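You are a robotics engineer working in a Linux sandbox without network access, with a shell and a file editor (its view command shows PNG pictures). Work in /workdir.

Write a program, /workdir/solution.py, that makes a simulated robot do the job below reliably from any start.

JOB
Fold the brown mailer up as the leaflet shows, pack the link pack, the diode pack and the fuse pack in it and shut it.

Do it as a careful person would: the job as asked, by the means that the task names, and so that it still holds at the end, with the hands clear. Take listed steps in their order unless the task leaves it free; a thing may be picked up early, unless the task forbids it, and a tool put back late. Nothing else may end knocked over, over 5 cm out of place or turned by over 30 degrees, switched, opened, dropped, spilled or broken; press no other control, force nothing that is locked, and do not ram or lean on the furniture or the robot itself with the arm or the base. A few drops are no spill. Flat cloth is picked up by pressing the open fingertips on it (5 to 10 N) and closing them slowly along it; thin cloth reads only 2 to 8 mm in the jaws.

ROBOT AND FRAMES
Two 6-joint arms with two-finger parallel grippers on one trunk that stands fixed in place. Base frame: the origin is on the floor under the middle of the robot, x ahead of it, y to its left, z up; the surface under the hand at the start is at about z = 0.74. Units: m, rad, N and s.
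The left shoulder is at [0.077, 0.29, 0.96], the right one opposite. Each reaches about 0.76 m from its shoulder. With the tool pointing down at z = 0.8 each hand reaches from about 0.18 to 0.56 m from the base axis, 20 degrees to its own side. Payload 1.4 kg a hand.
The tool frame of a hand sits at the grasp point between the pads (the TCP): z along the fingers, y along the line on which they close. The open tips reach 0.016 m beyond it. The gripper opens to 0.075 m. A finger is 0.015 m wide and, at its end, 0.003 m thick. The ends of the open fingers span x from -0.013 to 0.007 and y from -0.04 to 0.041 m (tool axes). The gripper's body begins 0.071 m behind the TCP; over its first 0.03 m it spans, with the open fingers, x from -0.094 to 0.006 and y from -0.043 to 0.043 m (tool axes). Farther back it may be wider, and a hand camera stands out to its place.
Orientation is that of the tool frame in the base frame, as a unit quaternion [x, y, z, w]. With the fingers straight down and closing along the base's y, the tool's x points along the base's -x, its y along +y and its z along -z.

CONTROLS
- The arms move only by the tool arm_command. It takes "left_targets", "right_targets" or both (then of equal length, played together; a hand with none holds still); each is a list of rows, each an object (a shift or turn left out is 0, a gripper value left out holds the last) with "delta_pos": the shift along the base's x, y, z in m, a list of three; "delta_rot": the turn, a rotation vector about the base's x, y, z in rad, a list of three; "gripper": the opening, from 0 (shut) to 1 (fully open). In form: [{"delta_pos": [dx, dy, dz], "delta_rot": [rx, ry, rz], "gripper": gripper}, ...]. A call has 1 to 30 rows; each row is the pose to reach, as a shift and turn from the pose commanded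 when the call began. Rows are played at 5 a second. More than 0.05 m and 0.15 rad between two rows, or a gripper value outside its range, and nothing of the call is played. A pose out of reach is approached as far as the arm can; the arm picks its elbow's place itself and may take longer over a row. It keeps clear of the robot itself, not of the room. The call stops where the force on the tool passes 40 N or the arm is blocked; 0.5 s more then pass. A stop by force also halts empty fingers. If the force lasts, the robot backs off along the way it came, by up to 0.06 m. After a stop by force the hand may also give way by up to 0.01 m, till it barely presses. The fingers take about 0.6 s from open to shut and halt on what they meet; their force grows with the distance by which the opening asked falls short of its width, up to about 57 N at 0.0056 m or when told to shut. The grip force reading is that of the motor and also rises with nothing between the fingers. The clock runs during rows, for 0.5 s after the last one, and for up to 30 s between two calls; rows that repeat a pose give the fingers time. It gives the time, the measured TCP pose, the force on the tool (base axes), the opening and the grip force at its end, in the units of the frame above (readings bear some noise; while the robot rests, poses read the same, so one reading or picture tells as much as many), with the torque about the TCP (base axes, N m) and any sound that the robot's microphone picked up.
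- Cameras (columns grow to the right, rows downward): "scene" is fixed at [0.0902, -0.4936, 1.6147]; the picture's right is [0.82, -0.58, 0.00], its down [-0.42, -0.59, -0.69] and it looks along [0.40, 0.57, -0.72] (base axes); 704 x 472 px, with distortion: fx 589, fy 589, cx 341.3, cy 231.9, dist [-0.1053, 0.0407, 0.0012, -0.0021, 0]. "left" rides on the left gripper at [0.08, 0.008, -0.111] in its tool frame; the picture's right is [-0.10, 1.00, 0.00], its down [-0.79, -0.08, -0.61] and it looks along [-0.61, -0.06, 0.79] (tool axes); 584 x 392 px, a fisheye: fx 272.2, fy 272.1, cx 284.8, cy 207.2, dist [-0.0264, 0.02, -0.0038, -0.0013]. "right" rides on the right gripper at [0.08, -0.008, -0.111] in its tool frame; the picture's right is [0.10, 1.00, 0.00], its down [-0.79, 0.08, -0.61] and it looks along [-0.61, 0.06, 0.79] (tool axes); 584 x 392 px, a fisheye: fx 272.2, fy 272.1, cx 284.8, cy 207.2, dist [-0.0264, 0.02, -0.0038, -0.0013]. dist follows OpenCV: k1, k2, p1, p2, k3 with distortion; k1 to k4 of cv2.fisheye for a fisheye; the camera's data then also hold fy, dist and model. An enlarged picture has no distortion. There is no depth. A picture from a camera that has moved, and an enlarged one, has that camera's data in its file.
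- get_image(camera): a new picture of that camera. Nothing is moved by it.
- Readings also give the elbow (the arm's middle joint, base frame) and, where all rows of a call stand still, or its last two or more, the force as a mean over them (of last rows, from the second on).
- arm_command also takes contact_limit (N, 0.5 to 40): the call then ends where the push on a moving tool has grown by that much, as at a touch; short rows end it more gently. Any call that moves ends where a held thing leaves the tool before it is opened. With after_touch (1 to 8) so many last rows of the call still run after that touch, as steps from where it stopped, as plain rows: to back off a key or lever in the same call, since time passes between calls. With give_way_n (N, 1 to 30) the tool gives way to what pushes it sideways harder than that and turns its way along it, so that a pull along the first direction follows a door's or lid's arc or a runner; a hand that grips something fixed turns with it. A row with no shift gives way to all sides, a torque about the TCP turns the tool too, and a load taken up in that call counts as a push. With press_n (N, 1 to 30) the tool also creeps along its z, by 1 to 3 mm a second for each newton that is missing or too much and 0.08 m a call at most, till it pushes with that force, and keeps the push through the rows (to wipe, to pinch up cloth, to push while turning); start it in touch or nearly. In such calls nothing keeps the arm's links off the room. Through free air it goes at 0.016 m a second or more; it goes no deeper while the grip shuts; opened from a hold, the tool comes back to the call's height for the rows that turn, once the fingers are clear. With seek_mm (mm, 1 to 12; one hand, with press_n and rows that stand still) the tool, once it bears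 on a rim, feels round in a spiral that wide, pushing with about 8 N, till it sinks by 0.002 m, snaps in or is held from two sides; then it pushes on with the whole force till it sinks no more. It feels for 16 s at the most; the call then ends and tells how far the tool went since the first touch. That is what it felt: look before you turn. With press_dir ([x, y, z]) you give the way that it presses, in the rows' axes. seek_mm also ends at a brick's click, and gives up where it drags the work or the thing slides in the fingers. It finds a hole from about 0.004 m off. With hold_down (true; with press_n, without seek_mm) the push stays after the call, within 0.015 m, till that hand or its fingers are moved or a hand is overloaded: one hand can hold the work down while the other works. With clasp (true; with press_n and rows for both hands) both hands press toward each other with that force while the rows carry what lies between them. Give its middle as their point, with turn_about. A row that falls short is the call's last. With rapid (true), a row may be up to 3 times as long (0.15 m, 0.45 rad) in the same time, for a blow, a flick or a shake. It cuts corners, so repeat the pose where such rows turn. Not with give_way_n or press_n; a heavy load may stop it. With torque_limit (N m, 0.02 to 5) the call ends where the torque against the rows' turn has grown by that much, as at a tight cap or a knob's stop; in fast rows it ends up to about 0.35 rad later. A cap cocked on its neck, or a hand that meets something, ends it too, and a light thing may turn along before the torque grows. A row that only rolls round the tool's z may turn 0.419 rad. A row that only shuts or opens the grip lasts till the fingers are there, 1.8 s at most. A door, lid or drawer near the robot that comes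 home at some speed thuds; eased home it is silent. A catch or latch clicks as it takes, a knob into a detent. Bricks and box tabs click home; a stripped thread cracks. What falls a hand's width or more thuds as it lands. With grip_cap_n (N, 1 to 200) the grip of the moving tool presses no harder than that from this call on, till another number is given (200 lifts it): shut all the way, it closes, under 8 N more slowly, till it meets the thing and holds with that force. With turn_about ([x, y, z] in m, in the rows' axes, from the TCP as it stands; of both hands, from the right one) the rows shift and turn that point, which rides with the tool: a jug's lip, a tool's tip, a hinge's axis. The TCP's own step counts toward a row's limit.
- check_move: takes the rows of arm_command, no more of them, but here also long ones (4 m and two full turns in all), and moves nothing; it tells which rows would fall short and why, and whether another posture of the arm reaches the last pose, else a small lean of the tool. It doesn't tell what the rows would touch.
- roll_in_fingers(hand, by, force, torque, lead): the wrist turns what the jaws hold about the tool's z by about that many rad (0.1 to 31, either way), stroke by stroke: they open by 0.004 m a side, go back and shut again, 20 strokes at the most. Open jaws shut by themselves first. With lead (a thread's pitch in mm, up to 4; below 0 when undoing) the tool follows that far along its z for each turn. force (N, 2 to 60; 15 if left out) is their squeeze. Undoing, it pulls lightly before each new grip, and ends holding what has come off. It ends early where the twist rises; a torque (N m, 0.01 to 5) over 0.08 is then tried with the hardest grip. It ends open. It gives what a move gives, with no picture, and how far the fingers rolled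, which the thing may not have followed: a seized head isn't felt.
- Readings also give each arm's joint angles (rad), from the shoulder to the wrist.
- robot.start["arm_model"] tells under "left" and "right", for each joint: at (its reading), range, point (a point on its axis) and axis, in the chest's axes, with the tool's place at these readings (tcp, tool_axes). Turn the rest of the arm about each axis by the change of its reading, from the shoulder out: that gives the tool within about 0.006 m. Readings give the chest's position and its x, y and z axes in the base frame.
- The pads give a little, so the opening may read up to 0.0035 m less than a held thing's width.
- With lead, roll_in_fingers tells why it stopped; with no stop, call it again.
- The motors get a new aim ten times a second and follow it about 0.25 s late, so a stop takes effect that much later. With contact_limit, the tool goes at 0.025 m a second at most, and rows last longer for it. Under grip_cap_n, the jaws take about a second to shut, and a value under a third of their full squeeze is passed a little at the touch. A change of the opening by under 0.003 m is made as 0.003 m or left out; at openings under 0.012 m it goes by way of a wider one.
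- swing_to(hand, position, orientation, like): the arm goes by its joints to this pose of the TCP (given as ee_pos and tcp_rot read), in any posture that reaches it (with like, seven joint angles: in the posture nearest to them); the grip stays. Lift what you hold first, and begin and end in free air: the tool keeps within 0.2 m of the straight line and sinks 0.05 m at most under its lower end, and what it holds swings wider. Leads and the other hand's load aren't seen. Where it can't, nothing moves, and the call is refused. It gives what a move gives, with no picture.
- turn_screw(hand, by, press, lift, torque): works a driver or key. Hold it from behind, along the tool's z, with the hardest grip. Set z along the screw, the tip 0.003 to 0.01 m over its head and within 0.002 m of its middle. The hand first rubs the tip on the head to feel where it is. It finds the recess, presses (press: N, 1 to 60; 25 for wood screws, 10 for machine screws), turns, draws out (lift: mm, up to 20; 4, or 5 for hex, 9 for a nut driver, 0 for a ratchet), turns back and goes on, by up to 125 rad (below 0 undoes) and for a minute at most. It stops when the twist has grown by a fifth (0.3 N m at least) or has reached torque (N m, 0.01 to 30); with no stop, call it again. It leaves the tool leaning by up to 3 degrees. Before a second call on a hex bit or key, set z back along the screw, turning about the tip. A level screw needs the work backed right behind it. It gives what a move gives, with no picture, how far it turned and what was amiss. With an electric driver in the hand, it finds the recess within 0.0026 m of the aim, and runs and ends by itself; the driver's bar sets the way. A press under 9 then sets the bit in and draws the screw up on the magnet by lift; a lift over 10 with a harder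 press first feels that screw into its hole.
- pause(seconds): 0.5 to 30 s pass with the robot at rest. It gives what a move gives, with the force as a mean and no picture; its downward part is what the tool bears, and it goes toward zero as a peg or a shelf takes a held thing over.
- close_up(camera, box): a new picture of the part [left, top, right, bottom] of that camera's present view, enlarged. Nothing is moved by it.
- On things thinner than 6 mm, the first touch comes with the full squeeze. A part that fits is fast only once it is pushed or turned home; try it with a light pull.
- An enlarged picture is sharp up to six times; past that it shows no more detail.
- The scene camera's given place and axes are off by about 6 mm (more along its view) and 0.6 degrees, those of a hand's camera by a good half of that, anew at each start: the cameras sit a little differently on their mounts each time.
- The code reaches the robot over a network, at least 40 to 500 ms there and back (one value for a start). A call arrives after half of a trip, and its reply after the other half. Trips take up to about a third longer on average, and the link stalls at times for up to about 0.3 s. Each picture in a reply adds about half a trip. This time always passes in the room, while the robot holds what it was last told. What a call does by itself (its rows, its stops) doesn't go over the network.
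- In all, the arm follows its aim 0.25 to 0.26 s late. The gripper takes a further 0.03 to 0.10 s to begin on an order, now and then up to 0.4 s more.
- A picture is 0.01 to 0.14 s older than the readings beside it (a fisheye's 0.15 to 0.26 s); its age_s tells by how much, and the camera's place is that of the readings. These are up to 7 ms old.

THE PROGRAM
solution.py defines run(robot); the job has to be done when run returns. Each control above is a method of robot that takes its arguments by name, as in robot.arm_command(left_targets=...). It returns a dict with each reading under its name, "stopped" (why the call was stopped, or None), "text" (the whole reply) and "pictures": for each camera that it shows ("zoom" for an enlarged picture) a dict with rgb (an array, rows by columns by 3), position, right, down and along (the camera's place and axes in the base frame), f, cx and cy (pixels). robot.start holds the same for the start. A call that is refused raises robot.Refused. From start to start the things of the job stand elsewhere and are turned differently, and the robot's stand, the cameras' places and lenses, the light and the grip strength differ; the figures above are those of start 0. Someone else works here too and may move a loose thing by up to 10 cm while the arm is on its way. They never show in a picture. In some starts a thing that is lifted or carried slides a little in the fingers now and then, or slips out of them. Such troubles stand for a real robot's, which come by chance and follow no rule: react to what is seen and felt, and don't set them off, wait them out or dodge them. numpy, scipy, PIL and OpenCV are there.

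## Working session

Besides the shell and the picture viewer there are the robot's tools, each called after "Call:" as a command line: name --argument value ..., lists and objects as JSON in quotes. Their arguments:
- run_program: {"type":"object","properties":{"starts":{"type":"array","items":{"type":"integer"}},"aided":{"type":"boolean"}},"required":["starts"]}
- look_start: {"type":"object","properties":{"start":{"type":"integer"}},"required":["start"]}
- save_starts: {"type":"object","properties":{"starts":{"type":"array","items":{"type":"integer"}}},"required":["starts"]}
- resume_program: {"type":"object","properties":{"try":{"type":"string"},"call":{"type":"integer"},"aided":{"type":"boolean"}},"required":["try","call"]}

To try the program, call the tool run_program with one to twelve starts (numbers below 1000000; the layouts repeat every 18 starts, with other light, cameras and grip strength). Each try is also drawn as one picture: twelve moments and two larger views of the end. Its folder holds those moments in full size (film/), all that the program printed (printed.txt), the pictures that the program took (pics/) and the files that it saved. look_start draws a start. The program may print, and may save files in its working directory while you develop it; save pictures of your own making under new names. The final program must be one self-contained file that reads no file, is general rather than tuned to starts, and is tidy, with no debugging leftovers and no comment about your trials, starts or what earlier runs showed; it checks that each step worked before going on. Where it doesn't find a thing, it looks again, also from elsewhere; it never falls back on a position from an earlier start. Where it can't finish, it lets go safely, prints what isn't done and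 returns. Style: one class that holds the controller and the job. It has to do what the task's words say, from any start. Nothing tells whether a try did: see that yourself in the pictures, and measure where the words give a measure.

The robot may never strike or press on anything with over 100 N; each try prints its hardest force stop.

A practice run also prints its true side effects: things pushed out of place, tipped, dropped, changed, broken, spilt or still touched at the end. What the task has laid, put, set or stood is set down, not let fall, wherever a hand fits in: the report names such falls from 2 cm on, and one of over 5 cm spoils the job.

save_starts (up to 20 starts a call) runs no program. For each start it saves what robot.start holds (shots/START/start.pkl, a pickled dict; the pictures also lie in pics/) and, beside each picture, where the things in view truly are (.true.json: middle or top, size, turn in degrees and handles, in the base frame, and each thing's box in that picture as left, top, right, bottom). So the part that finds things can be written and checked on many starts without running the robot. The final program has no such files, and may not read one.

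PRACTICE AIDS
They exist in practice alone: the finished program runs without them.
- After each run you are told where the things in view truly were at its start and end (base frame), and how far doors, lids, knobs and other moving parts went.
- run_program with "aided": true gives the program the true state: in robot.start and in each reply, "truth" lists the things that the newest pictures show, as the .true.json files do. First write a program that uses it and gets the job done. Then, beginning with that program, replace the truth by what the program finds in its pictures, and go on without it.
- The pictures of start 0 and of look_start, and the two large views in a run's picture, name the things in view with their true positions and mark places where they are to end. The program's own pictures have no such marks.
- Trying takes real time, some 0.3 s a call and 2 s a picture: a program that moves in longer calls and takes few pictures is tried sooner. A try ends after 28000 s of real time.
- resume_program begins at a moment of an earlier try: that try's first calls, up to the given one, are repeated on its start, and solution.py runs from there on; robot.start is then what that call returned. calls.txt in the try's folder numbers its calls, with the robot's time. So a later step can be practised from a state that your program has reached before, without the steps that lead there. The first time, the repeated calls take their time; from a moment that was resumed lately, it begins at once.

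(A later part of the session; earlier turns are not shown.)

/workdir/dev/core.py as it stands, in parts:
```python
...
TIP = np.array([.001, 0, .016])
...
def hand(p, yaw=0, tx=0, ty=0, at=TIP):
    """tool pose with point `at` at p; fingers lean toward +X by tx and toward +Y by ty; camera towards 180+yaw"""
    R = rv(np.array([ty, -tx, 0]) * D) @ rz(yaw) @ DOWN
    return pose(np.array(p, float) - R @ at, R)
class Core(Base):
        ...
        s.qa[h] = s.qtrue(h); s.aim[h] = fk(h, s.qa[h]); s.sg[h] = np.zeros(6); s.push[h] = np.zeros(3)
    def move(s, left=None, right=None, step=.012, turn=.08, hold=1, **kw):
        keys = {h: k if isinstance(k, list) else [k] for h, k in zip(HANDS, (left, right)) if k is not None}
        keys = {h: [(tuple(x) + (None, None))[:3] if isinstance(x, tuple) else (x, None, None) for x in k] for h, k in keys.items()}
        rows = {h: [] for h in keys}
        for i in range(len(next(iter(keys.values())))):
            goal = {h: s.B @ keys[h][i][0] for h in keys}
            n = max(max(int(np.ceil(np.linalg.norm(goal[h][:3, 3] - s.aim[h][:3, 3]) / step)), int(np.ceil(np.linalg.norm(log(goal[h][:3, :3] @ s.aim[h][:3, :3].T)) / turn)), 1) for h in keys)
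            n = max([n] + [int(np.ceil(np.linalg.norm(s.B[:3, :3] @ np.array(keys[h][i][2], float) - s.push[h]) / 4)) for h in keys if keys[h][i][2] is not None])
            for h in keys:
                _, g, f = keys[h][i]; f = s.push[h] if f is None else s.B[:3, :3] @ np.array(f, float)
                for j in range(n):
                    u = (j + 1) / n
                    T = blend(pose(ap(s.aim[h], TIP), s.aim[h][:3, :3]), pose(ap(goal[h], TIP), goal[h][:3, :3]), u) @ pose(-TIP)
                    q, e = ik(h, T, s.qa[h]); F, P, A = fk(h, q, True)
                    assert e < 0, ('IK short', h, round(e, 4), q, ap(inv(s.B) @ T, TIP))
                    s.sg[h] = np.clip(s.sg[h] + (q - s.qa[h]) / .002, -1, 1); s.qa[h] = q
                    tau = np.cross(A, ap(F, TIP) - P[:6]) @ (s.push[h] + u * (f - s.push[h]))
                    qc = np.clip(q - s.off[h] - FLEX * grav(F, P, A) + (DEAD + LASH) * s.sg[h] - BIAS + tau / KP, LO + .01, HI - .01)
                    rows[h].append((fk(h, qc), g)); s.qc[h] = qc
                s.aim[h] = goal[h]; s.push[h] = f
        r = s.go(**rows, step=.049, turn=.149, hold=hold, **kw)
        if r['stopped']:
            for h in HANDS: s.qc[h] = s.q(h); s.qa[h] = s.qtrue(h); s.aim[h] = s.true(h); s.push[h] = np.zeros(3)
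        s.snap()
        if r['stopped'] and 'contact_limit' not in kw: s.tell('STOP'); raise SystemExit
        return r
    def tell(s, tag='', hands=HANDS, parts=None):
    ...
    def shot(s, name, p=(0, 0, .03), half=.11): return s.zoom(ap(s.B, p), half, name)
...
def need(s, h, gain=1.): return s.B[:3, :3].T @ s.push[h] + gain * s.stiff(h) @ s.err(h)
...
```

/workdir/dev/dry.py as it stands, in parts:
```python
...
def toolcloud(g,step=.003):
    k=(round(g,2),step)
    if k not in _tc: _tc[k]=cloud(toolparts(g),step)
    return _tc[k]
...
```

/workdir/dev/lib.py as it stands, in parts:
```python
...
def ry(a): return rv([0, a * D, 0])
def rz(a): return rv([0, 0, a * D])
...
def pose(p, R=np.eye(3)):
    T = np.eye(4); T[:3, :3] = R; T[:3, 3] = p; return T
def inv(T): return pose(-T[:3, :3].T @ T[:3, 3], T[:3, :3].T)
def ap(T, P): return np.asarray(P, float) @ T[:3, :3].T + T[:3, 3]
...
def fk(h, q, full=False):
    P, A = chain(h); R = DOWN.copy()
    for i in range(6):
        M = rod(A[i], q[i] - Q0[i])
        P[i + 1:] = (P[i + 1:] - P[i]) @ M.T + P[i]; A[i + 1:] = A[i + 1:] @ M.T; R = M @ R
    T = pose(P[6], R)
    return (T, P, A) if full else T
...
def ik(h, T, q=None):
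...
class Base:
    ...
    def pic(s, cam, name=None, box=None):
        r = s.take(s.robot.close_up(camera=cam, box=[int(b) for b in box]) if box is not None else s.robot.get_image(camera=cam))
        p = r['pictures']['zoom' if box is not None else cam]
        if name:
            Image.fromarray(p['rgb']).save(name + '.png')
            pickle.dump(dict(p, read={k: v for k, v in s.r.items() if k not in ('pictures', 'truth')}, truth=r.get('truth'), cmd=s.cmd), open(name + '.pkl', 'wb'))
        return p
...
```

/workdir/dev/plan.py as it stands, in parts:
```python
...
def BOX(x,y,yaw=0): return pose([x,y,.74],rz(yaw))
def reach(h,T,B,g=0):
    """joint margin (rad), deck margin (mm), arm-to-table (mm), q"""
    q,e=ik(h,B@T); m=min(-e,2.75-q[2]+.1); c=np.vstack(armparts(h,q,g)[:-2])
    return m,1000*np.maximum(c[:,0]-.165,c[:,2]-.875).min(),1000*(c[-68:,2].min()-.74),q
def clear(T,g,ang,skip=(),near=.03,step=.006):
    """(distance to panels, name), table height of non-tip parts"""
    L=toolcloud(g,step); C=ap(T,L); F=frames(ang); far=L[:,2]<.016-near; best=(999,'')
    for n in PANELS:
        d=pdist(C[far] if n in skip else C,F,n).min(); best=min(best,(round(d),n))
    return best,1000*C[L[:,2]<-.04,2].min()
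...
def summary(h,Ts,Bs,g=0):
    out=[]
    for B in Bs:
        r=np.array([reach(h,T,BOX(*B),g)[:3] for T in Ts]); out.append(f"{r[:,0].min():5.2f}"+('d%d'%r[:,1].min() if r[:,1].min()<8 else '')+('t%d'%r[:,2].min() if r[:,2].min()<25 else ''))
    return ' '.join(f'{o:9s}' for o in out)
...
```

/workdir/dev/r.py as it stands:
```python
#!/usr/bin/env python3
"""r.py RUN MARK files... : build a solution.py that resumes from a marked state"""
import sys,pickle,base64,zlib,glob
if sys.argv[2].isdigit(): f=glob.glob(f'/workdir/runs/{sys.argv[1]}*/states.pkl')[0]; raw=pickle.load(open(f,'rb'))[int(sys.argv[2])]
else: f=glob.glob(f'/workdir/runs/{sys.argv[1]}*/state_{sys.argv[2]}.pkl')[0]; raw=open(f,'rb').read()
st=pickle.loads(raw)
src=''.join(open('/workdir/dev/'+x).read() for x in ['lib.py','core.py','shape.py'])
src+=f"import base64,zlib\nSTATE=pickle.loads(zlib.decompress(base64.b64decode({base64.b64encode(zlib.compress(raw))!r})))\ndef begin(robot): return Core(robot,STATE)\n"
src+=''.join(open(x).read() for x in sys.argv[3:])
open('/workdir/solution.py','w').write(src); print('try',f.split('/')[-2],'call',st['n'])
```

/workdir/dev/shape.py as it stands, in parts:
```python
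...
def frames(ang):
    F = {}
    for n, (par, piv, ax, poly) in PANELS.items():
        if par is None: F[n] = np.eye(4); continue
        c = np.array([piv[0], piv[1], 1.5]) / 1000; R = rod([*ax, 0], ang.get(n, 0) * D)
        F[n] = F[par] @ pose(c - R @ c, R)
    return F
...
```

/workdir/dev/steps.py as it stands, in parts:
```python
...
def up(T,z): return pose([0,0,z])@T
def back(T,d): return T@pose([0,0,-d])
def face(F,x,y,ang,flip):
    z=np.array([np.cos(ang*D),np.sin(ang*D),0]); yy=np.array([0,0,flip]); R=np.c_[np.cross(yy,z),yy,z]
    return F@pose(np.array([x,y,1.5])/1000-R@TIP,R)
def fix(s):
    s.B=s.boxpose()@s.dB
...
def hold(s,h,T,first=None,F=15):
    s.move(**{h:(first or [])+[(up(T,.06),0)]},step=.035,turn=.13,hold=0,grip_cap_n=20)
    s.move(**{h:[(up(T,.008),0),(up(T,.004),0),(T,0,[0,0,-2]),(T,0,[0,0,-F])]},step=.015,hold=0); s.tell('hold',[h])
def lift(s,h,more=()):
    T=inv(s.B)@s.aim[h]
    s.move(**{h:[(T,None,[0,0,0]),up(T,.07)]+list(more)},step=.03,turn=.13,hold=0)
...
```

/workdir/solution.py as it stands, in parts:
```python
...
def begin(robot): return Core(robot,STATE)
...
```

View /workdir/runs/024_start0/roll.png

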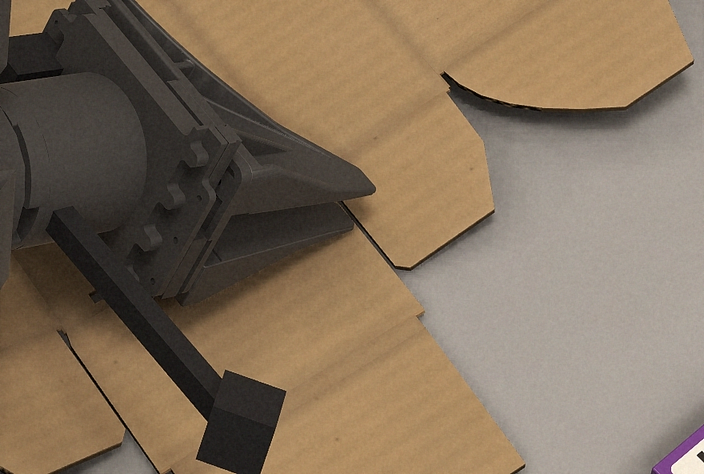

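View /workdir/start0/pics/000_scene.png

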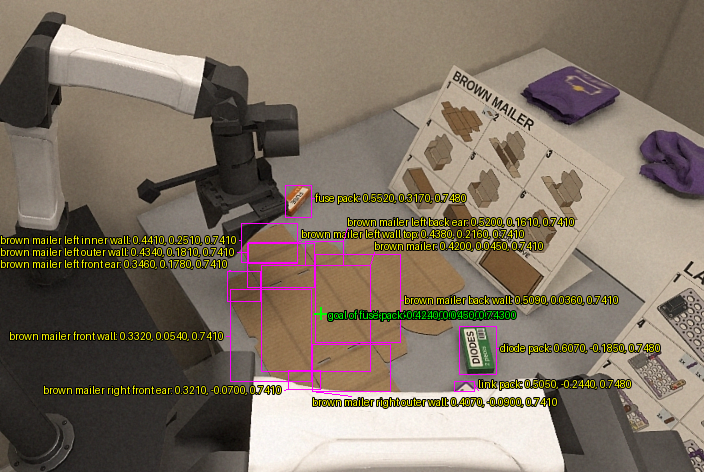

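View /workdir/pics/lay.png

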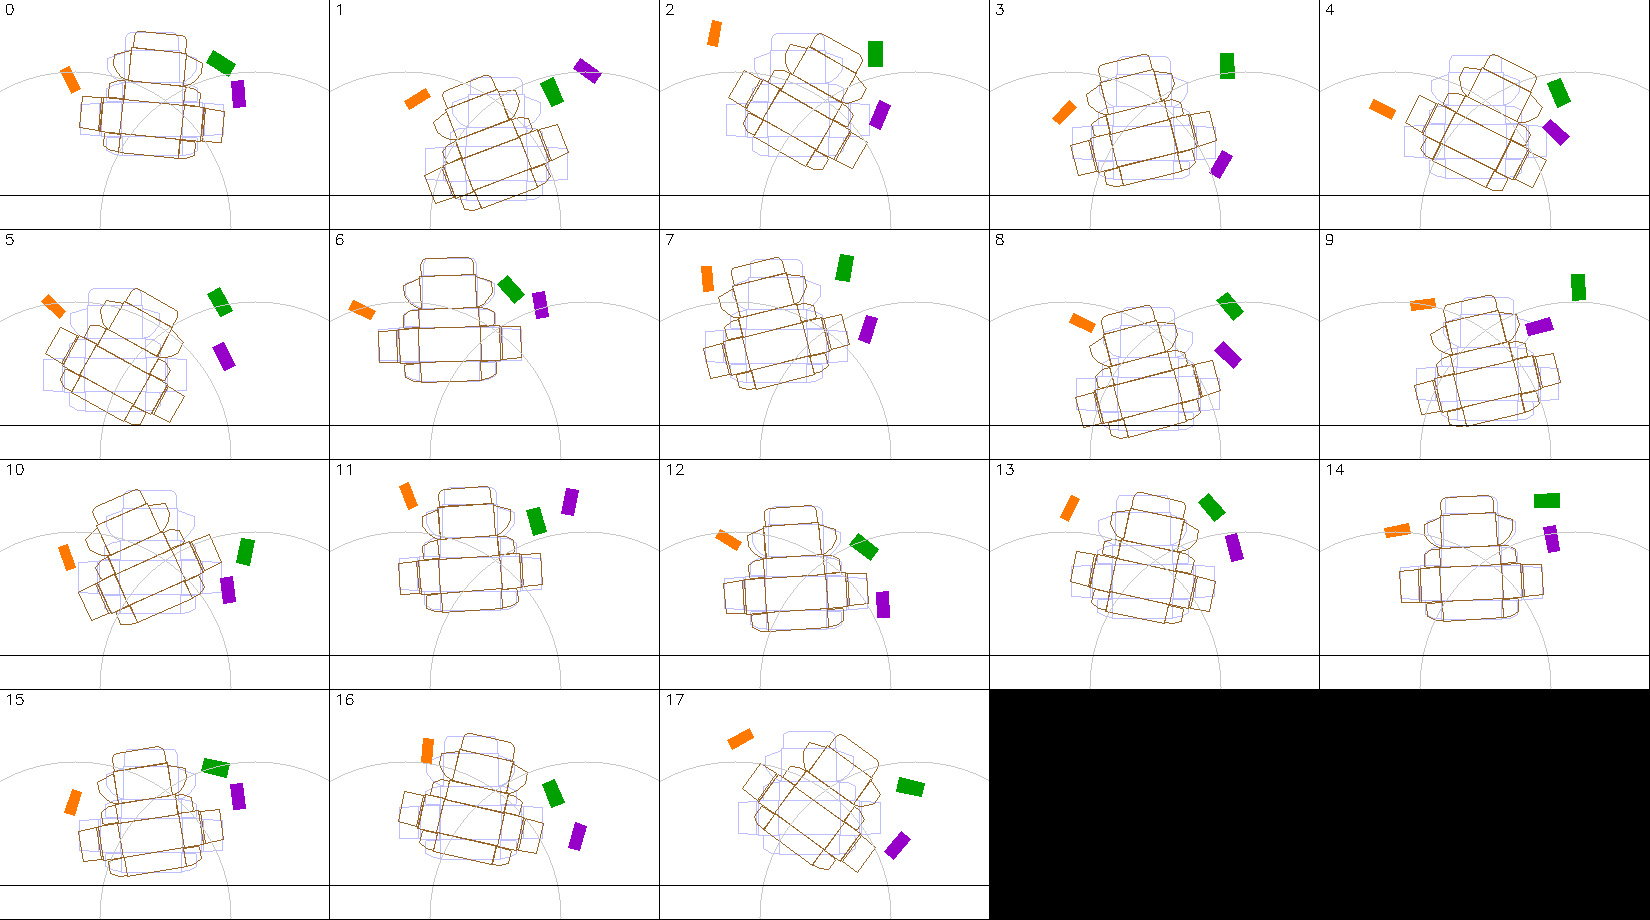

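```bash
cd /workdir; cat dev/lay.py dev/flat.py dev/cal0.py dev/mont.py; python3 dev/mont.py out 6 0.36 $(for i in $(seq 0 17); do echo shots/$i/pics/000_scene.png; done)
```

```text
import json
exec(open('/workdir/dev/lib.py').read()); exec(open('/workdir/dev/shape.py').read())
def layout(n):
    T={}
    for c in['scene','left','right']:
        for t in json.load(open(f'/workdir/shots/{n}/pics/000_{c}.true.json'))['things']: T[t['name']]=t
    return T
if __name__=='__main__':
    tiles=[]
    for n in range(18):
        T=layout(n); m=T['brown mailer']; k=300
        im=np.full((230,330,3),255,np.uint8); px=lambda P:np.round(np.c_[165-P[:,1]*k,245-P[:,0]*k]).astype(np.int32)
        for B,col in[(pose([m['centre'][0],m['centre'][1],0],rz(m['yaw']+90)),(150,100,40)),(pose([m['centre'][0],m['centre'][1],0]),(190,190,255))][::-1]:
            for p in PANELS: cv2.polylines(im,[px(ap(B,corners(p)))],True,col,1)
        for nm,col in[('link pack',(150,0,200)),('diode pack',(0,160,0)),('fuse pack',(255,120,0))]:
            if nm in T:
                t=T[nm]; s=np.array(t['size'])/2; c=np.array([(s[0],s[1],0),(-s[0],s[1],0),(-s[0],-s[1],0),(s[0],-s[1],0)])
                cv2.fillPoly(im,[px(ap(pose(t['centre'],rz(t['yaw'])),c))],col)
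        for y in(.3,-.3): cv2.circle(im,tuple(px(np.array([[.06,y]]))[0].tolist()),int(.52*k),(200,200,200),1)
        cv2.line(im,(0,int(245-.165*k)),(330,int(245-.165*k)),(0,0,0),1); cv2.putText(im,str(n),(4,14),0,.5,(0,0,0)); im[:,-1]=0; im[-1]=0
        tiles.append(im)
    Image.fromarray(np.vstack([np.hstack(tiles[i:i+5]+[tiles[0]*0]*(5-len(tiles[i:i+5]))) for i in range(0,18,5)])).save('/workdir/pics/lay.png')
import sys,glob; sys.path.insert(0,'/workdir/dev')
from lib import *
from rect import load
from scipy.ndimage import map_coordinates
half=[(-121.5,0),(-121.5,100),(-119,100),(-117.5,126),(-103,152.5),(-64,152.5),(-59.5,148),(-57.5,150),(-57.5,168.3),(-54,168.3),(-54,175),(-51,237.5),(51,237.5),(54,175),(54,168.3),(57.5,168.3),(57.5,150),(59.5,148),(64,152.5),(103,152.5),(117.5,126),(119,100),(121.5,100),(122,92),(123,92),(124,100),(130,115),(145,131),(168,147),(204,147),(223,92),(230.5,92),(230.5,87.5),(268.5,87.5),(278.5,84.8),(285.8,77.5),(288.5,67.5),(288.5,0)]
OUT=np.array(half+[(x,-y) for x,y in half[::-1][1:-1]])/1000
def samples(poly,step=.006):
    P=[];N=[]
    for a,b in zip(poly,np.roll(poly,-1,0)):
        L=np.linalg.norm(b-a)
        if L<.012: continue
        n=max(1,int((L-.006)/step)); d=(b-a)/L
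        for t in (np.arange(n)+.5)/n*(L-.006)+.003:
            P.append(a+d*t);N.append([-d[1],d[0]])
    return np.array(P),np.array(N)
SP,SN=samples(OUT); k=~((SP[:,0]<-.12)&(np.abs(SP[:,1])<.014)); SP=np.c_[SP[k],np.full(k.sum(),.003)];SN=np.c_[SN[k],np.zeros(k.sum())]
def perturb(C,x): return C@pose(x[:3],rv(x[3:]))
def fit(p,B,C0,dbg=None):
    im=cv2.GaussianBlur(p['rgb'].astype(np.float32),(0,0),.7)
    lum=im.mean(2); br=(im[...,0]-im[...,2])
    lb=cv2.GaussianBlur(lum,(0,0),4); 
    dark=cv2.dilate((cv2.morphologyEx((lum<.42*np.percentile(lum,75)).astype(np.uint8),cv2.MORPH_OPEN,np.ones((4,4)))),np.ones((7,7)))
    sc=np.percentile(br,90)
    C=C0.copy(); W=ap(B,SP); W2=ap(B,SP+.001*SN)
    for rng in [36,30,24,16,10,6,4,3,3]:
        uv=project(p,W,C); tang=project(p,ap(B,SP+.001*np.cross([0,0,1],SN)),C)-uv; n=np.c_[tang[:,1],-tang[:,0]]; n/=np.linalg.norm(n,axis=1,keepdims=True)
        n*=np.sign(((project(p,W2,C)-uv)*n).sum(1))[:,None]
        t=np.arange(-rng-2,rng+2.01,.5); Q=uv[:,None]+t[None,:,None]*n[:,None]
        v=map_coordinates(br,[Q[...,1],Q[...,0]],order=1,cval=np.nan); dk=map_coordinates(dark,[Q[...,1],Q[...,0]],order=0,cval=1)
        g=v[:,:-4]-v[:,4:]; g[(dk[:,:-4]>0)|(dk[:,4:]>0)]=0; g=np.nan_to_num(g); tt=t[2:-2]
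        j=np.argmax(g*np.exp(-.5*(tt/rng)**2),1); i=np.arange(len(j)); ok=(g[i,j]>.18*sc)&(j>0)&(j<len(tt)-1)
        j=np.clip(j,1,len(tt)-2); a,b,c=g[i,j-1],g[i,j],g[i,j+1]; d=tt[j]+.25*np.clip((a-c)/np.minimum(a-2*b+c,-1e-6),-2,2)
        tgt=uv+d[:,None]*n
        for it in range(4):
            u0=project(p,W,C); r=((tgt-u0)*n).sum(1); J=np.stack([((project(p,W,perturb(C,1e-5*e))-u0)*n).sum(1)/1e-5 for e in np.eye(6)],1)
            w=ok/(1+(r/(rng/5))**2); pr=np.r_[[1/.01**2]*3,[1/.08**2]*3]*(rng/2)**2
            X=inv(C0)@C; x0=np.r_[X[:3,3],log(X[:3,:3])]
            H=J.T@(w[:,None]*J)+np.diag(pr); C=perturb(C,np.linalg.solve(H,J.T@(w*r)-pr*x0))
    good=ok&(np.abs(r)<1.5)
    if dbg is not None:
        o=p['rgb'].copy()
        for u,gd in zip(project(p,W,C),good): cv2.circle(o,(int(round(u[0])),int(round(u[1]))),1,(0,255,0) if gd else (255,0,0),-1)
        Image.fromarray(o).save(dbg)
    return C,dict(n=good.sum(),rms=r[good].std(),idx=np.where(good)[0],tgt=tgt[good],nrm=n[good],cov=np.linalg.inv(H))
if __name__=='__main__':
  for run in sys.argv[1:]:
    res=[]
    for f in sorted(glob.glob(f'runs/{run}/[lr][ei]*[0-9].pkl')):
        p=load(f); m=[t for t in p['truth'] if t['name']=='brown mailer'][0]; B=pose([*m['centre'][:2],.74],rz(m['yaw']+90)); h='left' if 'left' in f else 'right'
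        C0=campose(p); C,info=fit(p,B,C0,'/tmp/'+f.split('/')[-1][:-4]+'.png')
        T=pose(p['read'][h+'_ee_pos'],Rot.from_quat(p['read'][h+'_tcp_rot']).as_matrix()); Tt=C@inv(C0)@T
        print(f[-11:-4],info['n'],round(info['rms'],2),'tcp',np.round(1000*(Tt-T)[:3,3],1),'rot',np.round(log(C[:3,:3]@C0[:3,:3].T)/D,1))
        res.append(dict(h=h,p={k:v for k,v in p.items() if k!='rgb'},B=B,C=C,C0=C0,T=T,**info))
    pickle.dump(res,open(f'runs/{run}/fits.pkl','wb'))
import sys; exec(open('/workdir/dev/lib.py').read()); exec(open('/workdir/dev/core.py').read())
from scipy.optimize import least_squares
for run in sys.argv[1:]:
    R=pickle.load(open(f'runs/{run}/fits.pkl','rb'))
    for r in R:
        h=r['h']; r['q']=np.delete(r['p']['read'][h+'_joint angles'],2); r['qc'],_=ik(h,r['p']['cmd'][h],r['q']); r['M']=inv(r['T'])@r['C0']
        r['q1']=r['q']+FLEX*grav(*fk(h,r['q'],True))-LASH*np.tanh((r['qc']-r['q'])/.004)
        r['W']=np.linalg.cholesky(np.linalg.inv(r['cov']*1+np.diag([.0004**2]*3+[.0015**2]*3))).T
    def err(x):
        o=[]
        for r in R:
            y=x[:12] if r['h']=='left' else x[12:24]
            X=inv(r['C'])@r['B']@inv(pose([x[24],x[25],0],rv([0,0,x[26]])))@inv(r['B'])@fk(r['h'],r['q1']+y[:6])@r['M']@pose(y[6:9],rv(y[9:12])); o.append(r['W']@np.r_[X[:3,3],log(X[:3,:3])])
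        return np.concatenate(o)
    sig=np.r_[[.05]*6,[.004]*3,[.007]*3,[.05]*6,[.004]*3,[.007]*3,[.0005,.0005,.006]]
    sol=least_squares(lambda x:np.r_[err(x),x/sig],np.zeros(27),x_scale=sig,loss='soft_l1',f_scale=2); x=sol.x
    print(run,sol.cost); print(np.round(x[:12],4).tolist()); print(np.round(x[12:24],4).tolist()); print(x[24:])
import sys,glob
from PIL import Image,ImageDraw
out=sys.argv[1]; cols=int(sys.argv[2]); sc=float(sys.argv[3]); fs=sys.argv[4:]
ims=[Image.open(f).convert('RGB') for f in fs]
w=int(max(i.width for i in ims)*sc); h=int(max(i.height for i in ims)*sc)
W=Image.new('RGB',(w*cols,h*((len(ims)+cols-1)//cols)))
for k,(i,f) in enumerate(zip(ims,fs)):
    i=i.resize((int(i.width*sc),int(i.height*sc)),Image.LANCZOS); ImageDraw.Draw(i).text((3,3),f.split('/')[-1][:-4],fill=(255,255,0))
    W.paste(i,((k%cols)*w,(k//cols)*h))
W.save('/workdir/pics/'+out+'.png')
```

View /workdir/pics/out.png

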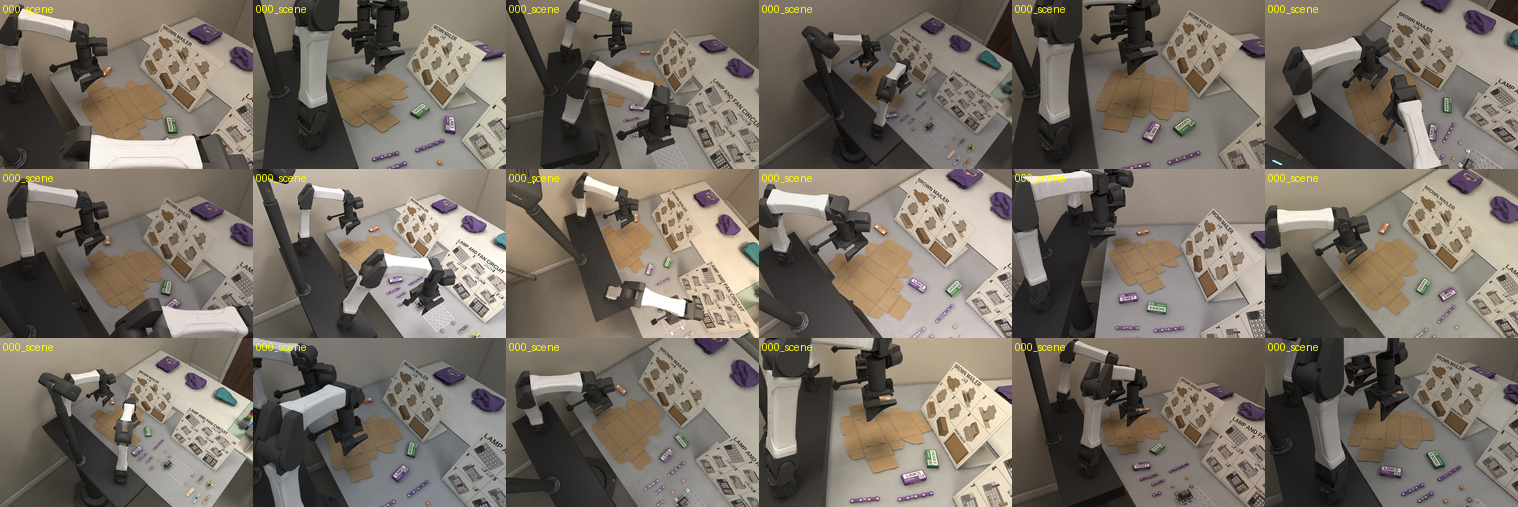

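```bash
cd /workdir; cat > dev/e18.py <<'EOF'
def frontwall(s,a0=17):
    hold(s,'left',hand([.035,.06,.003],-90,0,-36),first=[(hand([0,.12,.13],-90,0,-36),0)])
    w=.045; at=np.array([.001,w/2,.016]); g=w/.075
    def P(a,d=0):
        tx=np.interp(a,[17,65,110],[20,20,0]); F=frames({'fw':a})['fw']
        T=hand(ap(F,[-.1215,-.045,0]),90,tx,22,at)@pose([0,0,.015]) if a<90-tx else hand(ap(F,[-.1065,-.045,0]),90,tx,22,at)
        return pose([-d,0,0])@T
    f=lambda a:ry(a)@[0,0,1.4+.021*a]+(ry(70)@[0,0,1.5] if a<60 else 0)
    s.move(right=[(up(P(a0,.014),.06),g)],step=.035,turn=.13,hold=0); s.move(right=(P(a0,.014),g),hold=0); s.tell('at',['right'])
    s.move(right=[(P(a),g,f(a)) for a in(a0,30,45)],step=.007,hold=0); s.tell('p45',['right'])
    s.move(right=[(P(a),g,f(a)) for a in(60,75,90,105,120)],step=.007,hold=0); s.tell('p120',['right']); cur=120
    for a in (135,150,150):
        F=ry(a-cur)@s.need('right')+ry(a)@[0,0,.08*(a-cur)]
        s.move(right=(P(a),g,F),step=.006); s.tell(f'p{a}',['right']); cur=a
    s.move(right=[(P(a),g,f(a)*k) for a,k in((135,.6),(120,.4),(100,.1),(80,0))]+[(up(P(80),.07),g)],step=.015,hold=0); s.tell('free',['right'])
def tilt(t,dx=-.02):
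    c=np.array([-.0565,0,0]); R=ry(t); return pose(c-R@c+[dx*min(1,t/18),0,.345*np.sin(t*D)],R)
def FW(t,z=0): return tilt(t)@hand([-.0565,.035,.046+z],-90,0,-15)
def main(robot):
    s=begin(robot); s.dB=pose([-.001,0,0]); fix(s)
    frontwall(s); fix(s)
    lift(s,'left',[(FW(0,.05),.6)]); s.move(right=(hand([.1,-.2,.15],45,0,30),1),step=.035,turn=.13,hold=0)
    s.move(left=(FW(0),.6),hold=0); s.move(left=(FW(0),0),hold=3,grip_cap_n=200); s.tell('grip',['left'])
    s.move(left=[FW(9),FW(18)],step=.015); s.tell('lifted',['left']); s.pic('right','lift'); print({k:(v['centre']) for k,v in s.truth.items() if k in s.seen and ('wing' in k or k=='lid')}); print(np.round(ap(s.B@tilt(18),[.18,-.115,0]),3))
    s.shot('lifted',(.1,-.05,.05),.2)
EOF
dev/r.py 022 12 dev/steps.py dev/e18.py; python3 dev/dry.py 0
cat > /tmp/t1.py <<'EOF'
exec(open('/workdir/dev/plan.py').read())
def tilt(t,dx=-.02):
    c=np.array([-.0565,0,0]); R=ry(t); return pose(c-R@c+[dx*min(1,t/18),0,.345*np.sin(t*D)],R)
Bs=[(.33,0),(.33,.08),(.38,0),(.38,.09),(.4,.04)]
for t in(14,18,22):
  L=tilt(t); p=ap(L,[.170,-.112,.0015]); print(t,np.round(p*1000))
  for a,g in[(-10,20),(0,20),(0,30),(10,20),(10,30),(20,30)]:
    W=face(frames({'bw':a,'rlw':g})['rlw'],170,-112,108,1); tipn=ap(W,TIP); low=ap(W,[.001,0,.016]); 
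    ys=[ap(W,[.001,k*.0375,.016]) for k in(1,-1)]; low=min(ys,key=lambda v:v[2]); W=pose(np.array([p[0],p[1]+.008,.008])-low)@W
    C=ap(W,toolcloud(1)); print('  ',a,g,clear(inv(L)@W,1,{'fw':87}),'zmin',round(C[toolcloud(1)[:,2]<-.03,2].min()*1000),summary('right',[W],Bs,1))
EOF
python3 /tmp/t1.py
```

```text
try 022_start0 call 12
  !! arm gap 0 t=26.2
  !! arm gap 13 t=27.8
{'left lid wing': [0.608, 0.143, 0.741], 'lid': [0.596, 0.027, 0.741]}
[ 0.531 -0.078  0.774]
dry ok, t= 35
14 [ 148. -112.   30.]
   -10 20 ((3, 'rlw'), np.float64(-24.169292206760804)) zmin -21 -0.46t6   -0.40t19  -0.91t12  -0.85     -1.08t19 
   0 20 ((-1, 'rlw'), np.float64(-17.89190840030932)) zmin -3 -0.25     -0.13     -0.65     -0.56     -0.79    
   0 30 ((-1, 'rlw'), np.float64(-7.271279015234368)) zmin 5 -0.11     -0.11     -0.54     -0.54     -0.71    
   10 20 ((-1, 'rlw'), np.float64(-15.466317862702201)) zmin 9  0.04      0.12     -0.37     -0.29     -0.50    
   10 30 ((-1, 'rlw'), np.float64(-5.838483302880608)) zmin 18  0.16      0.16     -0.24     -0.25     -0.40    
   20 30 ((-1, 'rlw'), np.float64(-4.834946099334846)) zmin 19  0.42      0.41      0.05      0.03     -0.10    
18 [ 139. -112.   38.]
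   -10 20 ((7, 'rlw'), np.float64(-26.606746647827215)) zmin -21 -0.41t5   -0.32t18  -0.83t11  -0.77t24  -1.00t19 
   0 20 ((2, 'rlw'), np.float64(-23.94114918118945)) zmin -3 -0.24     -0.06     -0.57     -0.48     -0.71    
   0 30 ((-1, 'rlw'), np.float64(-13.75770925608792)) zmin 5 -0.10     -0.04     -0.46     -0.46     -0.63    
   10 20 ((-1, 'rlw'), np.float64(-21.797462007928523)) zmin 9  0.11      0.19     -0.30     -0.21     -0.42    
   10 30 ((-1, 'rlw'), np.float64(-12.492097641085838)) zmin 18  0.22      0.22     -0.17     -0.17     -0.32    
   20 30 ((-1, 'rlw'), np.float64(-11.669567580499535)) zmin 19  0.48      0.47      0.12      0.10     -0.03    
22 [ 134. -112.   46.]
   -10 20 ((12, 'rlw'), np.float64(-31.990185535188676)) zmin -21 -0.40t4   -0.27t17  -0.78t10  -0.72t23  -0.95t18 
   0 20 ((8, 'rlw'), np.float64(-29.427991112434146)) zmin -3 -0.24     -0.01     -0.52     -0.44     -0.66    
   0 30 ((1, 'rlw'), np.float64(-19.65642180121212)) zmin 5 -0.10      0.01     -0.41     -0.42     -0.58    
   10 20 ((3, 'rlw'), np.float64(-27.501719590171657)) zmin 9  0.15      0.23     -0.25     -0.17     -0.38    
   10 30 ((-1, 'rlw'), np.float64(-18.56416021613115)) zmin 18  0.26      0.26     -0.12     -0.13     -0.28    
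   20 30 ((-1, 'rlw'), np.float64(-17.92664458227907)) zmin 19  0.52      0.51      0.16      0.14      0.01    
```

```bash
cd /workdir; cat > /tmp/t1.py <<'EOF'
exec(open('/workdir/dev/plan.py').read())
def tilt(t):
    c=np.array([-.0565,0,0]); R=ry(t); return pose(c-R@c+[0,0,.345*np.sin(t*D)],R)
Bs=[(.28,0),(.28,.08),(.3,0),(.3,.08),(.3,.04,-10)]
for ang in(95,108):
 for t in(20,26):
  L=tilt(t); p=ap(L,[.175,-.112,.0015]); print(ang,t,np.round(p*1000))
  for a,g in[(-20,20),(-10,20),(-10,30),(0,20),(0,30)]:
    W=face(frames({'bw':a,'rlw':g})['rlw'],175,-112,ang,1)
    ys=[ap(W,[.001,k*.03,.016]) for k in(1,-1)]; low=min(ys,key=lambda v:v[2]); W=pose(p+[0,.004,-.028]-low)@W
    C=ap(W,toolcloud(.8)); print('  ',a,g,clear(inv(L)@W,.8,{'fw':87})[0],'zmin',round(C[toolcloud(.8)[:,2]<-.03,2].min()*1000),summary('right',[W],Bs,1))
Bs=[(.3,.04),(.33,0),(.33,.08),(.38,0),(.38,.09),(.42,.04)]
for ang in(95,108):
  for k in[(30,0,30),(70,0,15),(90,0,5),(110,0,-3),(125,-8,-7),(147,-28,-12),(147,-28,0),(147,-15,-12),(147,-15,-25),(147,-28,-25)]:
    W=face(frames({'bw':k[0],'lid':k[1],'rlw':k[2]})['rlw'],175,-112,ang,1); print(ang,k,summary('right',[W],Bs),np.round(reach('right',W,BOX(.38,.04))[3],1))
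EOF
python3 /tmp/t1.py
```

```text
95 20 [ 162. -112.   40.]
   -20 20 (10, 'rlw') zmin -23  0.23t5    0.26      0.07t5    0.26      0.26    
   -10 20 (7, 'rlw') zmin -7  0.30      0.30      0.28      0.30      0.31    
   -10 30 (-1, 'rlw') zmin 4  0.44      0.47      0.29      0.34      0.47    
   0 20 (3, 'rlw') zmin 8  0.31      0.35      0.31      0.34      0.35    
   0 30 (-1, 'rlw') zmin 19  0.49      0.52      0.49      0.51      0.52    
95 26 [ 152. -112.   51.]
   -20 20 (7, 'rlw') zmin -12  0.29t16   0.26      0.16t16   0.26      0.26    
   -10 20 (4, 'rlw') zmin 3  0.30      0.31      0.30      0.30      0.31    
   -10 30 (-1, 'rlw') zmin 15  0.47      0.47      0.36      0.41      0.47    
   0 20 (1, 'rlw') zmin 19  0.31      0.35      0.31      0.35      0.36    
   0 30 (-1, 'rlw') zmin 30  0.49      0.52      0.49      0.52      0.53    
108 20 [ 162. -112.   40.]
   -20 20 (10, 'rlw') zmin -35 -0.57t-31 -0.33t-15 -0.58t-27 -0.50t-12 -0.09t-25
   -10 20 (6, 'rlw') zmin -17 -0.41t-2  -0.08t11  -0.42t0   -0.25t13   0.25t10 
   -10 30 (-1, 'rlw') zmin -9 -0.26     -0.07     -0.27     -0.23      0.27    
   0 20 (3, 'rlw') zmin 1 -0.06t15   0.16     -0.26      0.00      0.30    
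   0 30 (-1, 'rlw') zmin 9  0.17      0.18     -0.03      0.03      0.46    
108 26 [ 152. -112.   51.]
   -20 20 (7, 'rlw') zmin -24 -0.58t-22 -0.28t-5  -0.59t-19 -0.40t-3   0.03t-15
   -10 20 (4, 'rlw') zmin -6 -0.42t6    0.01t18  -0.43t9   -0.16t23   0.25t23 
   -10 30 (-1, 'rlw') zmin 2 -0.22      0.02     -0.29     -0.15      0.35    
   0 20 (0, 'rlw') zmin 12  0.02      0.24     -0.27      0.08      0.30    
   0 30 (-1, 'rlw') zmin 20  0.24      0.26      0.09      0.10      0.46    
95 (30, 0, 30)  0.58      0.53      0.63      0.53      0.60      0.35     [0.2 1.  1.4 0.2 0.6 0.1]
95 (70, 0, 15)  0.38      0.28      0.49      0.28      0.48      0.35     [ 0.1  0.7  2.1 -0.8  0.4 -0.1]
95 (90, 0, 5)  0.24      0.12      0.28      0.11      0.34      0.20     [ 0.1  0.6  2.3 -1.   0.2 -0.4]
95 (110, 0, -3)  0.12      0.07      0.27      0.07      0.26      0.12     [ 0.2  0.6  2.4 -0.7  0.2 -1. ]
95 (125, -8, -7)  0.09t24  -0.16t17   0.22t24  -0.21t16   0.25t24   0.12t24  [ 0.2  0.5  2.4 -0.4  0.2 -1.4]
95 (147, -28, -12)  0.15t13  -0.46t2    0.24t13  -0.50t3    0.23t13   0.08t13  [ 0.2  0.6  2.3  0.1  0.2 -1.9]
95 (147, -28, 0) -0.46d-4t-47  0.03t-1  -0.32d6t-39  0.08t-1  -0.07t-12  0.18t-1  [ 0.2  0.8  2.6 -1.5  0.2 -0.8]
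95 (147, -15, -12)  0.00t21  -0.41t-2   0.13t21  -0.46t-3   0.30t21   0.10t21  [ 0.2  0.5  2.5 -0.3  0.2 -1.9]
95 (147, -15, -25) -0.16     -0.66t20   0.13     -0.70t21   0.05     -0.44t21  [ 0.2  0.6  2.1  0.6  0.4 -2.1]
95 (147, -28, -25) -0.29t20  -0.72t21   0.06     -0.75t22  -0.02     -0.53t20  [ 0.2  0.7  1.8  1.   0.3 -2.1]
108 (30, 0, 30)  0.59      0.50      0.51      0.14      0.14     -0.15     [ 0.2  1.2  0.8  0.9  0.6 -0.2]
108 (70, 0, 15)  0.49      0.41      0.55      0.41      0.54      0.45     [ 0.2  0.6  1.9  0.   0.5 -0.5]
108 (90, 0, 5)  0.36      0.33      0.49      0.32      0.47      0.37     [ 0.2  0.5  2.1 -0.2  0.4 -0.8]
108 (110, 0, -3)  0.14      0.32      0.29      0.31      0.49      0.37     [ 0.2  0.4  2.4 -0.3  0.4 -1.2]
108 (125, -8, -7)  0.06      0.24      0.21      0.33      0.43      0.38     [ 0.2  0.4  2.4 -0.3  0.4 -1.4]
108 (147, -28, -12)  0.05      0.25      0.19      0.20      0.42      0.39     [ 0.3  0.4  2.4 -0.2  0.4 -1.5]
108 (147, -28, 0) -0.16     -0.04      0.01      0.17      0.22      0.33     [ 0.3  0.5  2.7 -1.   0.5 -1.1]
108 (147, -15, -12) -0.12      0.03      0.04      0.21      0.25      0.40     [ 0.3  0.4  2.6 -0.6  0.5 -1.6]
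108 (147, -15, -25)  0.12     -0.10      0.27     -0.17      0.34      0.02     [ 0.3  0.3  2.4  0.1  0.6 -2. ]
108 (147, -28, -25)  0.22     -0.16      0.40     -0.22      0.34     -0.02     [ 0.3  0.5  2.1  0.5  0.5 -2. ]
```

```bash
cd /workdir; cat > dev/e18.py <<'EOF'
def frontwall(s,a0=17):
    hold(s,'left',hand([.035,.06,.003],-90,0,-36),first=[(hand([0,.12,.13],-90,0,-36),0)])
    w=.045; at=np.array([.001,w/2,.016]); g=w/.075
    def P(a,d=0):
        tx=np.interp(a,[17,65,110],[20,20,0]); F=frames({'fw':a})['fw']
        T=hand(ap(F,[-.1215,-.045,0]),90,tx,22,at)@pose([0,0,.015]) if a<90-tx else hand(ap(F,[-.1065,-.045,0]),90,tx,22,at)
        return pose([-d,0,0])@T
    f=lambda a:ry(a)@[0,0,1.4+.021*a]+(ry(70)@[0,0,1.5] if a<60 else 0)
    s.move(right=[(up(P(a0,.014),.06),g)],step=.035,turn=.13,hold=0); s.move(right=(P(a0,.014),g),hold=0); s.tell('at',['right'])
    s.move(right=[(P(a),g,f(a)) for a in(a0,30,45)],step=.007,hold=0); s.tell('p45',['right'])
    s.move(right=[(P(a),g,f(a)) for a in(60,75,90,105,120)],step=.007,hold=0); s.tell('p120',['right']); cur=120
    for a in (135,150,150):
        F=ry(a-cur)@s.need('right')+ry(a)@[0,0,.08*(a-cur)]
        s.move(right=(P(a),g,F),step=.006); s.tell(f'p{a}',['right']); cur=a
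    s.move(right=[(P(a),g,f(a)*k) for a,k in((135,.6),(120,.4),(100,.1),(80,0))]+[(up(P(80),.05),g)],step=.015,hold=0); s.tell('free',['right'])
def tilt(t):
    c=np.array([-.0565,0,0]); R=ry(t); return pose(c-R@c+[0,0,.345*np.sin(t*D)],R)
def FW(t,z=0): return tilt(t)@hand([-.0565,.035,.046+z],-90,0,-15)
def wing(a,b,g): return face(frames({'bw':a,'lid':b,'rlw':g})['rlw'],175,-112,100,1)
def main(robot):
    s=begin(robot); s.dB=pose([-.001,0,0]); fix(s)
    frontwall(s); fix(s)
    if 'front wall' in s.truth and s.truth['front wall']['now']<70 and type(robot).__name__!='Fake': return
    s.move(right=(hand([.06,-.2,.16],45,0,35),.8),step=.035,turn=.13,hold=0)
    lift(s,'left',[(FW(0,.05),.6)])
    s.move(left=(FW(0),.6),hold=0); s.move(left=(FW(0),0),hold=3,grip_cap_n=200); s.tell('grip',['left'])
    y=s.B[1,3]; s.move(left=FW(5),step=.015,hold=0); s.B=pose([.30,y,.74])
    s.move(left=[FW(15),FW(26)],step=.015); s.tell('lifted',['left']); s.pic('right','lift'); print({k:(v['centre']) for k,v in s.truth.items() if k in s.seen and ('wing' in k or k=='lid')}); print(np.round(ap(s.B@tilt(26),[.18,-.115,0]),3))
    W=wing(-5,0,20); p=ap(tilt(26),[.175,-.112,.0015]); W=pose(p+[0,.004,-.032]-min([ap(W,[.001,k*.035,.016]) for k in(1,-1)],key=lambda v:v[2]))@W
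    s.move(right=[(up(back(W,.08),.02),.93),(back(W,.06),.93)],step=.035,turn=.13,hold=0); s.move(right=W); s.tell('round',['right']); s.shot('lifted',(.1,-.05,.05),.2)
    s.move(right=(W,0),hold=4,grip_cap_n=200); s.tell('grip',['right'])
    if s.r['right_grip_width']<.0005 and type(robot).__name__!='Fake': return
    s.B=pose([.34,y,.74]); s.move(left=FW(10),right=wing(20,0,22),step=.015,hold=0)
    s.B=pose([.375,y,.74]); s.move(left=FW(0),right=wing(40,0,22),step=.015); s.tell('down')
    s.move(left=[(FW(0),.4)]*3+[(FW(0,.05),.4)],step=.025,hold=0)
    hold(s,'left',hand([-.01,.06,.003],-90,0,-20)); s.shot('held',(.05,-.03,.05),.2)
    push=lambda a,f,g=3:ry(-a)@[-g,0,f]
    for a,b,g,f in[(70,0,15,1.9),(90,0,5,2.3),(100,0,0,2.5)]:
        s.move(right=(wing(a,b,g),0,push(a,f))); s.tell(f'a{a}',['right'])
    lift(s,'left',[hand([-.06,.24,.16],-40,15,-20)])
    for a,b,g,f in[(125,-8,-7,3.2),(137,-17,-10,4),(147,-28,-12,5.5)]:
        s.move(right=(wing(a,b,g),0,push(a,f))); s.tell(f'a{a}',['right'])
    s.move(right=(wing(147,-28,-12),0,s.need('right')),hold=2); s.tell('more',['right']); s.shot('over',(0,-.03,.05),.2)
    s.move(right=[(wing(120,-20,-8),0,push(120,2)),(wing(87,-10,-3),0,push(87,0,2))]); s.tell('back',['right'])
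    T=wing(87,-10,-3); s.move(right=[(T,.5,[0,0,0])]*3+[(back(T,.06),.5)],step=.02); s.tell('free',['right']); s.shot('end',(0,-.03,.05),.2)
EOF
dev/r.py 022 12 dev/steps.py dev/e18.py; python3 dev/dry.py 0
```

```text
try 022_start0 call 12
{'left lid wing': [0.608, 0.143, 0.741], 'lid': [0.596, 0.027, 0.741]}
[ 0.456 -0.073  0.788]Traceback (most recent call last):
  File "/workdir/dev/dry.py", line 115, in <module>
    ns['run'](f); print('dry ok, t=',round(f.t))
    ~~~~~~~~~^^^
  File "<string>", line 210, in run
  File "<string>", line 328, in main
  File "<string>", line 185, in move
AssertionError: ('IK short', 'right', np.float64(0.0042), array([ 0.0286,  1.2779,  0.7461,  1.5359,  0.4527, -0.4001]), array([ 0.1674, -0.1741,  0.1053]))
```

```bash
cd /workdir; python3 - <<'EOF'
s=open('dev/core.py').read()
s=s.replace("def move(s, left=None, right=None, step=.012, turn=.08, hold=1, **kw):","def travel(s, left=None, right=None, hold=0, **kw): return s.move(left, right, step=.04, turn=.13, hold=hold, joint=True, **kw)\n    def move(s, left=None, right=None, step=.012, turn=.08, hold=1, joint=False, **kw):")
s=s.replace("""                for j in range(n):
                    u = (j + 1) / n
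""","""                qa = s.qa[h]; qb, e = ik(h, goal[h]); assert e < 0, ('IK short', h, i, round(e, 4), qb, ap(inv(s.B) @ goal[h], TIP))
                for j in range(n):
                    u = (j + 1) / n
""")
s=s.replace("""                    q, e = ik(h, T, s.qa[h]); F, P, A = fk(h, q, True)
""","""                    q, e = ik(h, T, s.qa[h])
                    if joint or e > 0: q, e = qa + u * (qb - qa), -1
                    F, P, A = fk(h, q, True)
""")
open('dev/core.py','w').write(s)
s=open('dev/e18.py').read()
s=s.replace("s.move(right=[(up(back(W,.08),.02),.93),(back(W,.06),.93)],step=.035,turn=.13,hold=0)","s.travel(right=[(up(back(W,.07),.02),.93),(back(W,.06),.93)])")
open('dev/e18.py','w').write(s)
EOF
dev/r.py 022 12 dev/steps.py dev/e18.py; python3 dev/dry.py 0
```

```text
try 022_start0 call 12
{'left lid wing': [0.608, 0.143, 0.741], 'lid': [0.596, 0.027, 0.741]}
[ 0.456 -0.073  0.788]Traceback (most recent call last):
  File "/workdir/dev/dry.py", line 115, in <module>
    ns['run'](f); print('dry ok, t=',round(f.t))
    ~~~~~~~~~^^^
  File "<string>", line 214, in run
  File "<string>", line 332, in main
  File "<string>", line 171, in travel
  File "<string>", line 182, in move
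AssertionError: ('IK short', 'right', 0, np.float64(0.0336), array([ 0.0405,  1.3766,  0.6702,  1.5359,  0.3685, -0.3499]), array([ 0.1693, -0.1608,  0.0943]))
```

```bash
cd /workdir; python3 - <<'EOF'
s=open('dev/e18.py').read()
s=s.replace("s.B=pose([.30,y,.74])","s.B=pose([.30,y+.025,.74],rz(-12))").replace("s.B=pose([.34,y,.74])","s.B=pose([.34,y+.012,.74],rz(-6))")
open('dev/e18.py','w').write(s)
EOF
dev/r.py 022 12 dev/steps.py dev/e18.py; python3 dev/dry.py 0
```

```text
try 022_start0 call 12Traceback (most recent call last):
  File "/workdir/dev/dry.py", line 115, in <module>
    ns['run'](f); print('dry ok, t=',round(f.t))
    ~~~~~~~~~^^^
  File "<string>", line 214, in run
  File "<string>", line 330, in main
  File "<string>", line 182, in move
AssertionError: ('IK short', 'left', 1, np.float64(0.0034), array([ 0.6097,  0.4304,  1.4934,  1.5359,  1.1556, -1.1781]), array([-0.0363,  0.035 ,  0.1926]))
```

```bash
cd /workdir; python3 - <<'EOF'
s=open('dev/e18.py').read()
s=s.replace("def FW(t,z=0): return tilt(t)@hand([-.0565,.035,.046+z],-90,0,-15)","def FW(t,z=0): return pose([-.0565,0,.345*np.sin(t*D)],ry(.7*t))@hand([0,.035,.046+z],-90,0,-25)")
open('dev/e18.py','w').write(s)
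EOF
dev/r.py 022 12 dev/steps.py dev/e18.py; python3 dev/dry.py 0
```

```text
try 022_start0 call 12
{'left lid wing': [0.608, 0.143, 0.741], 'lid': [0.596, 0.027, 0.741]}
[ 0.429 -0.078  0.788]
dry ok, t= 76
```

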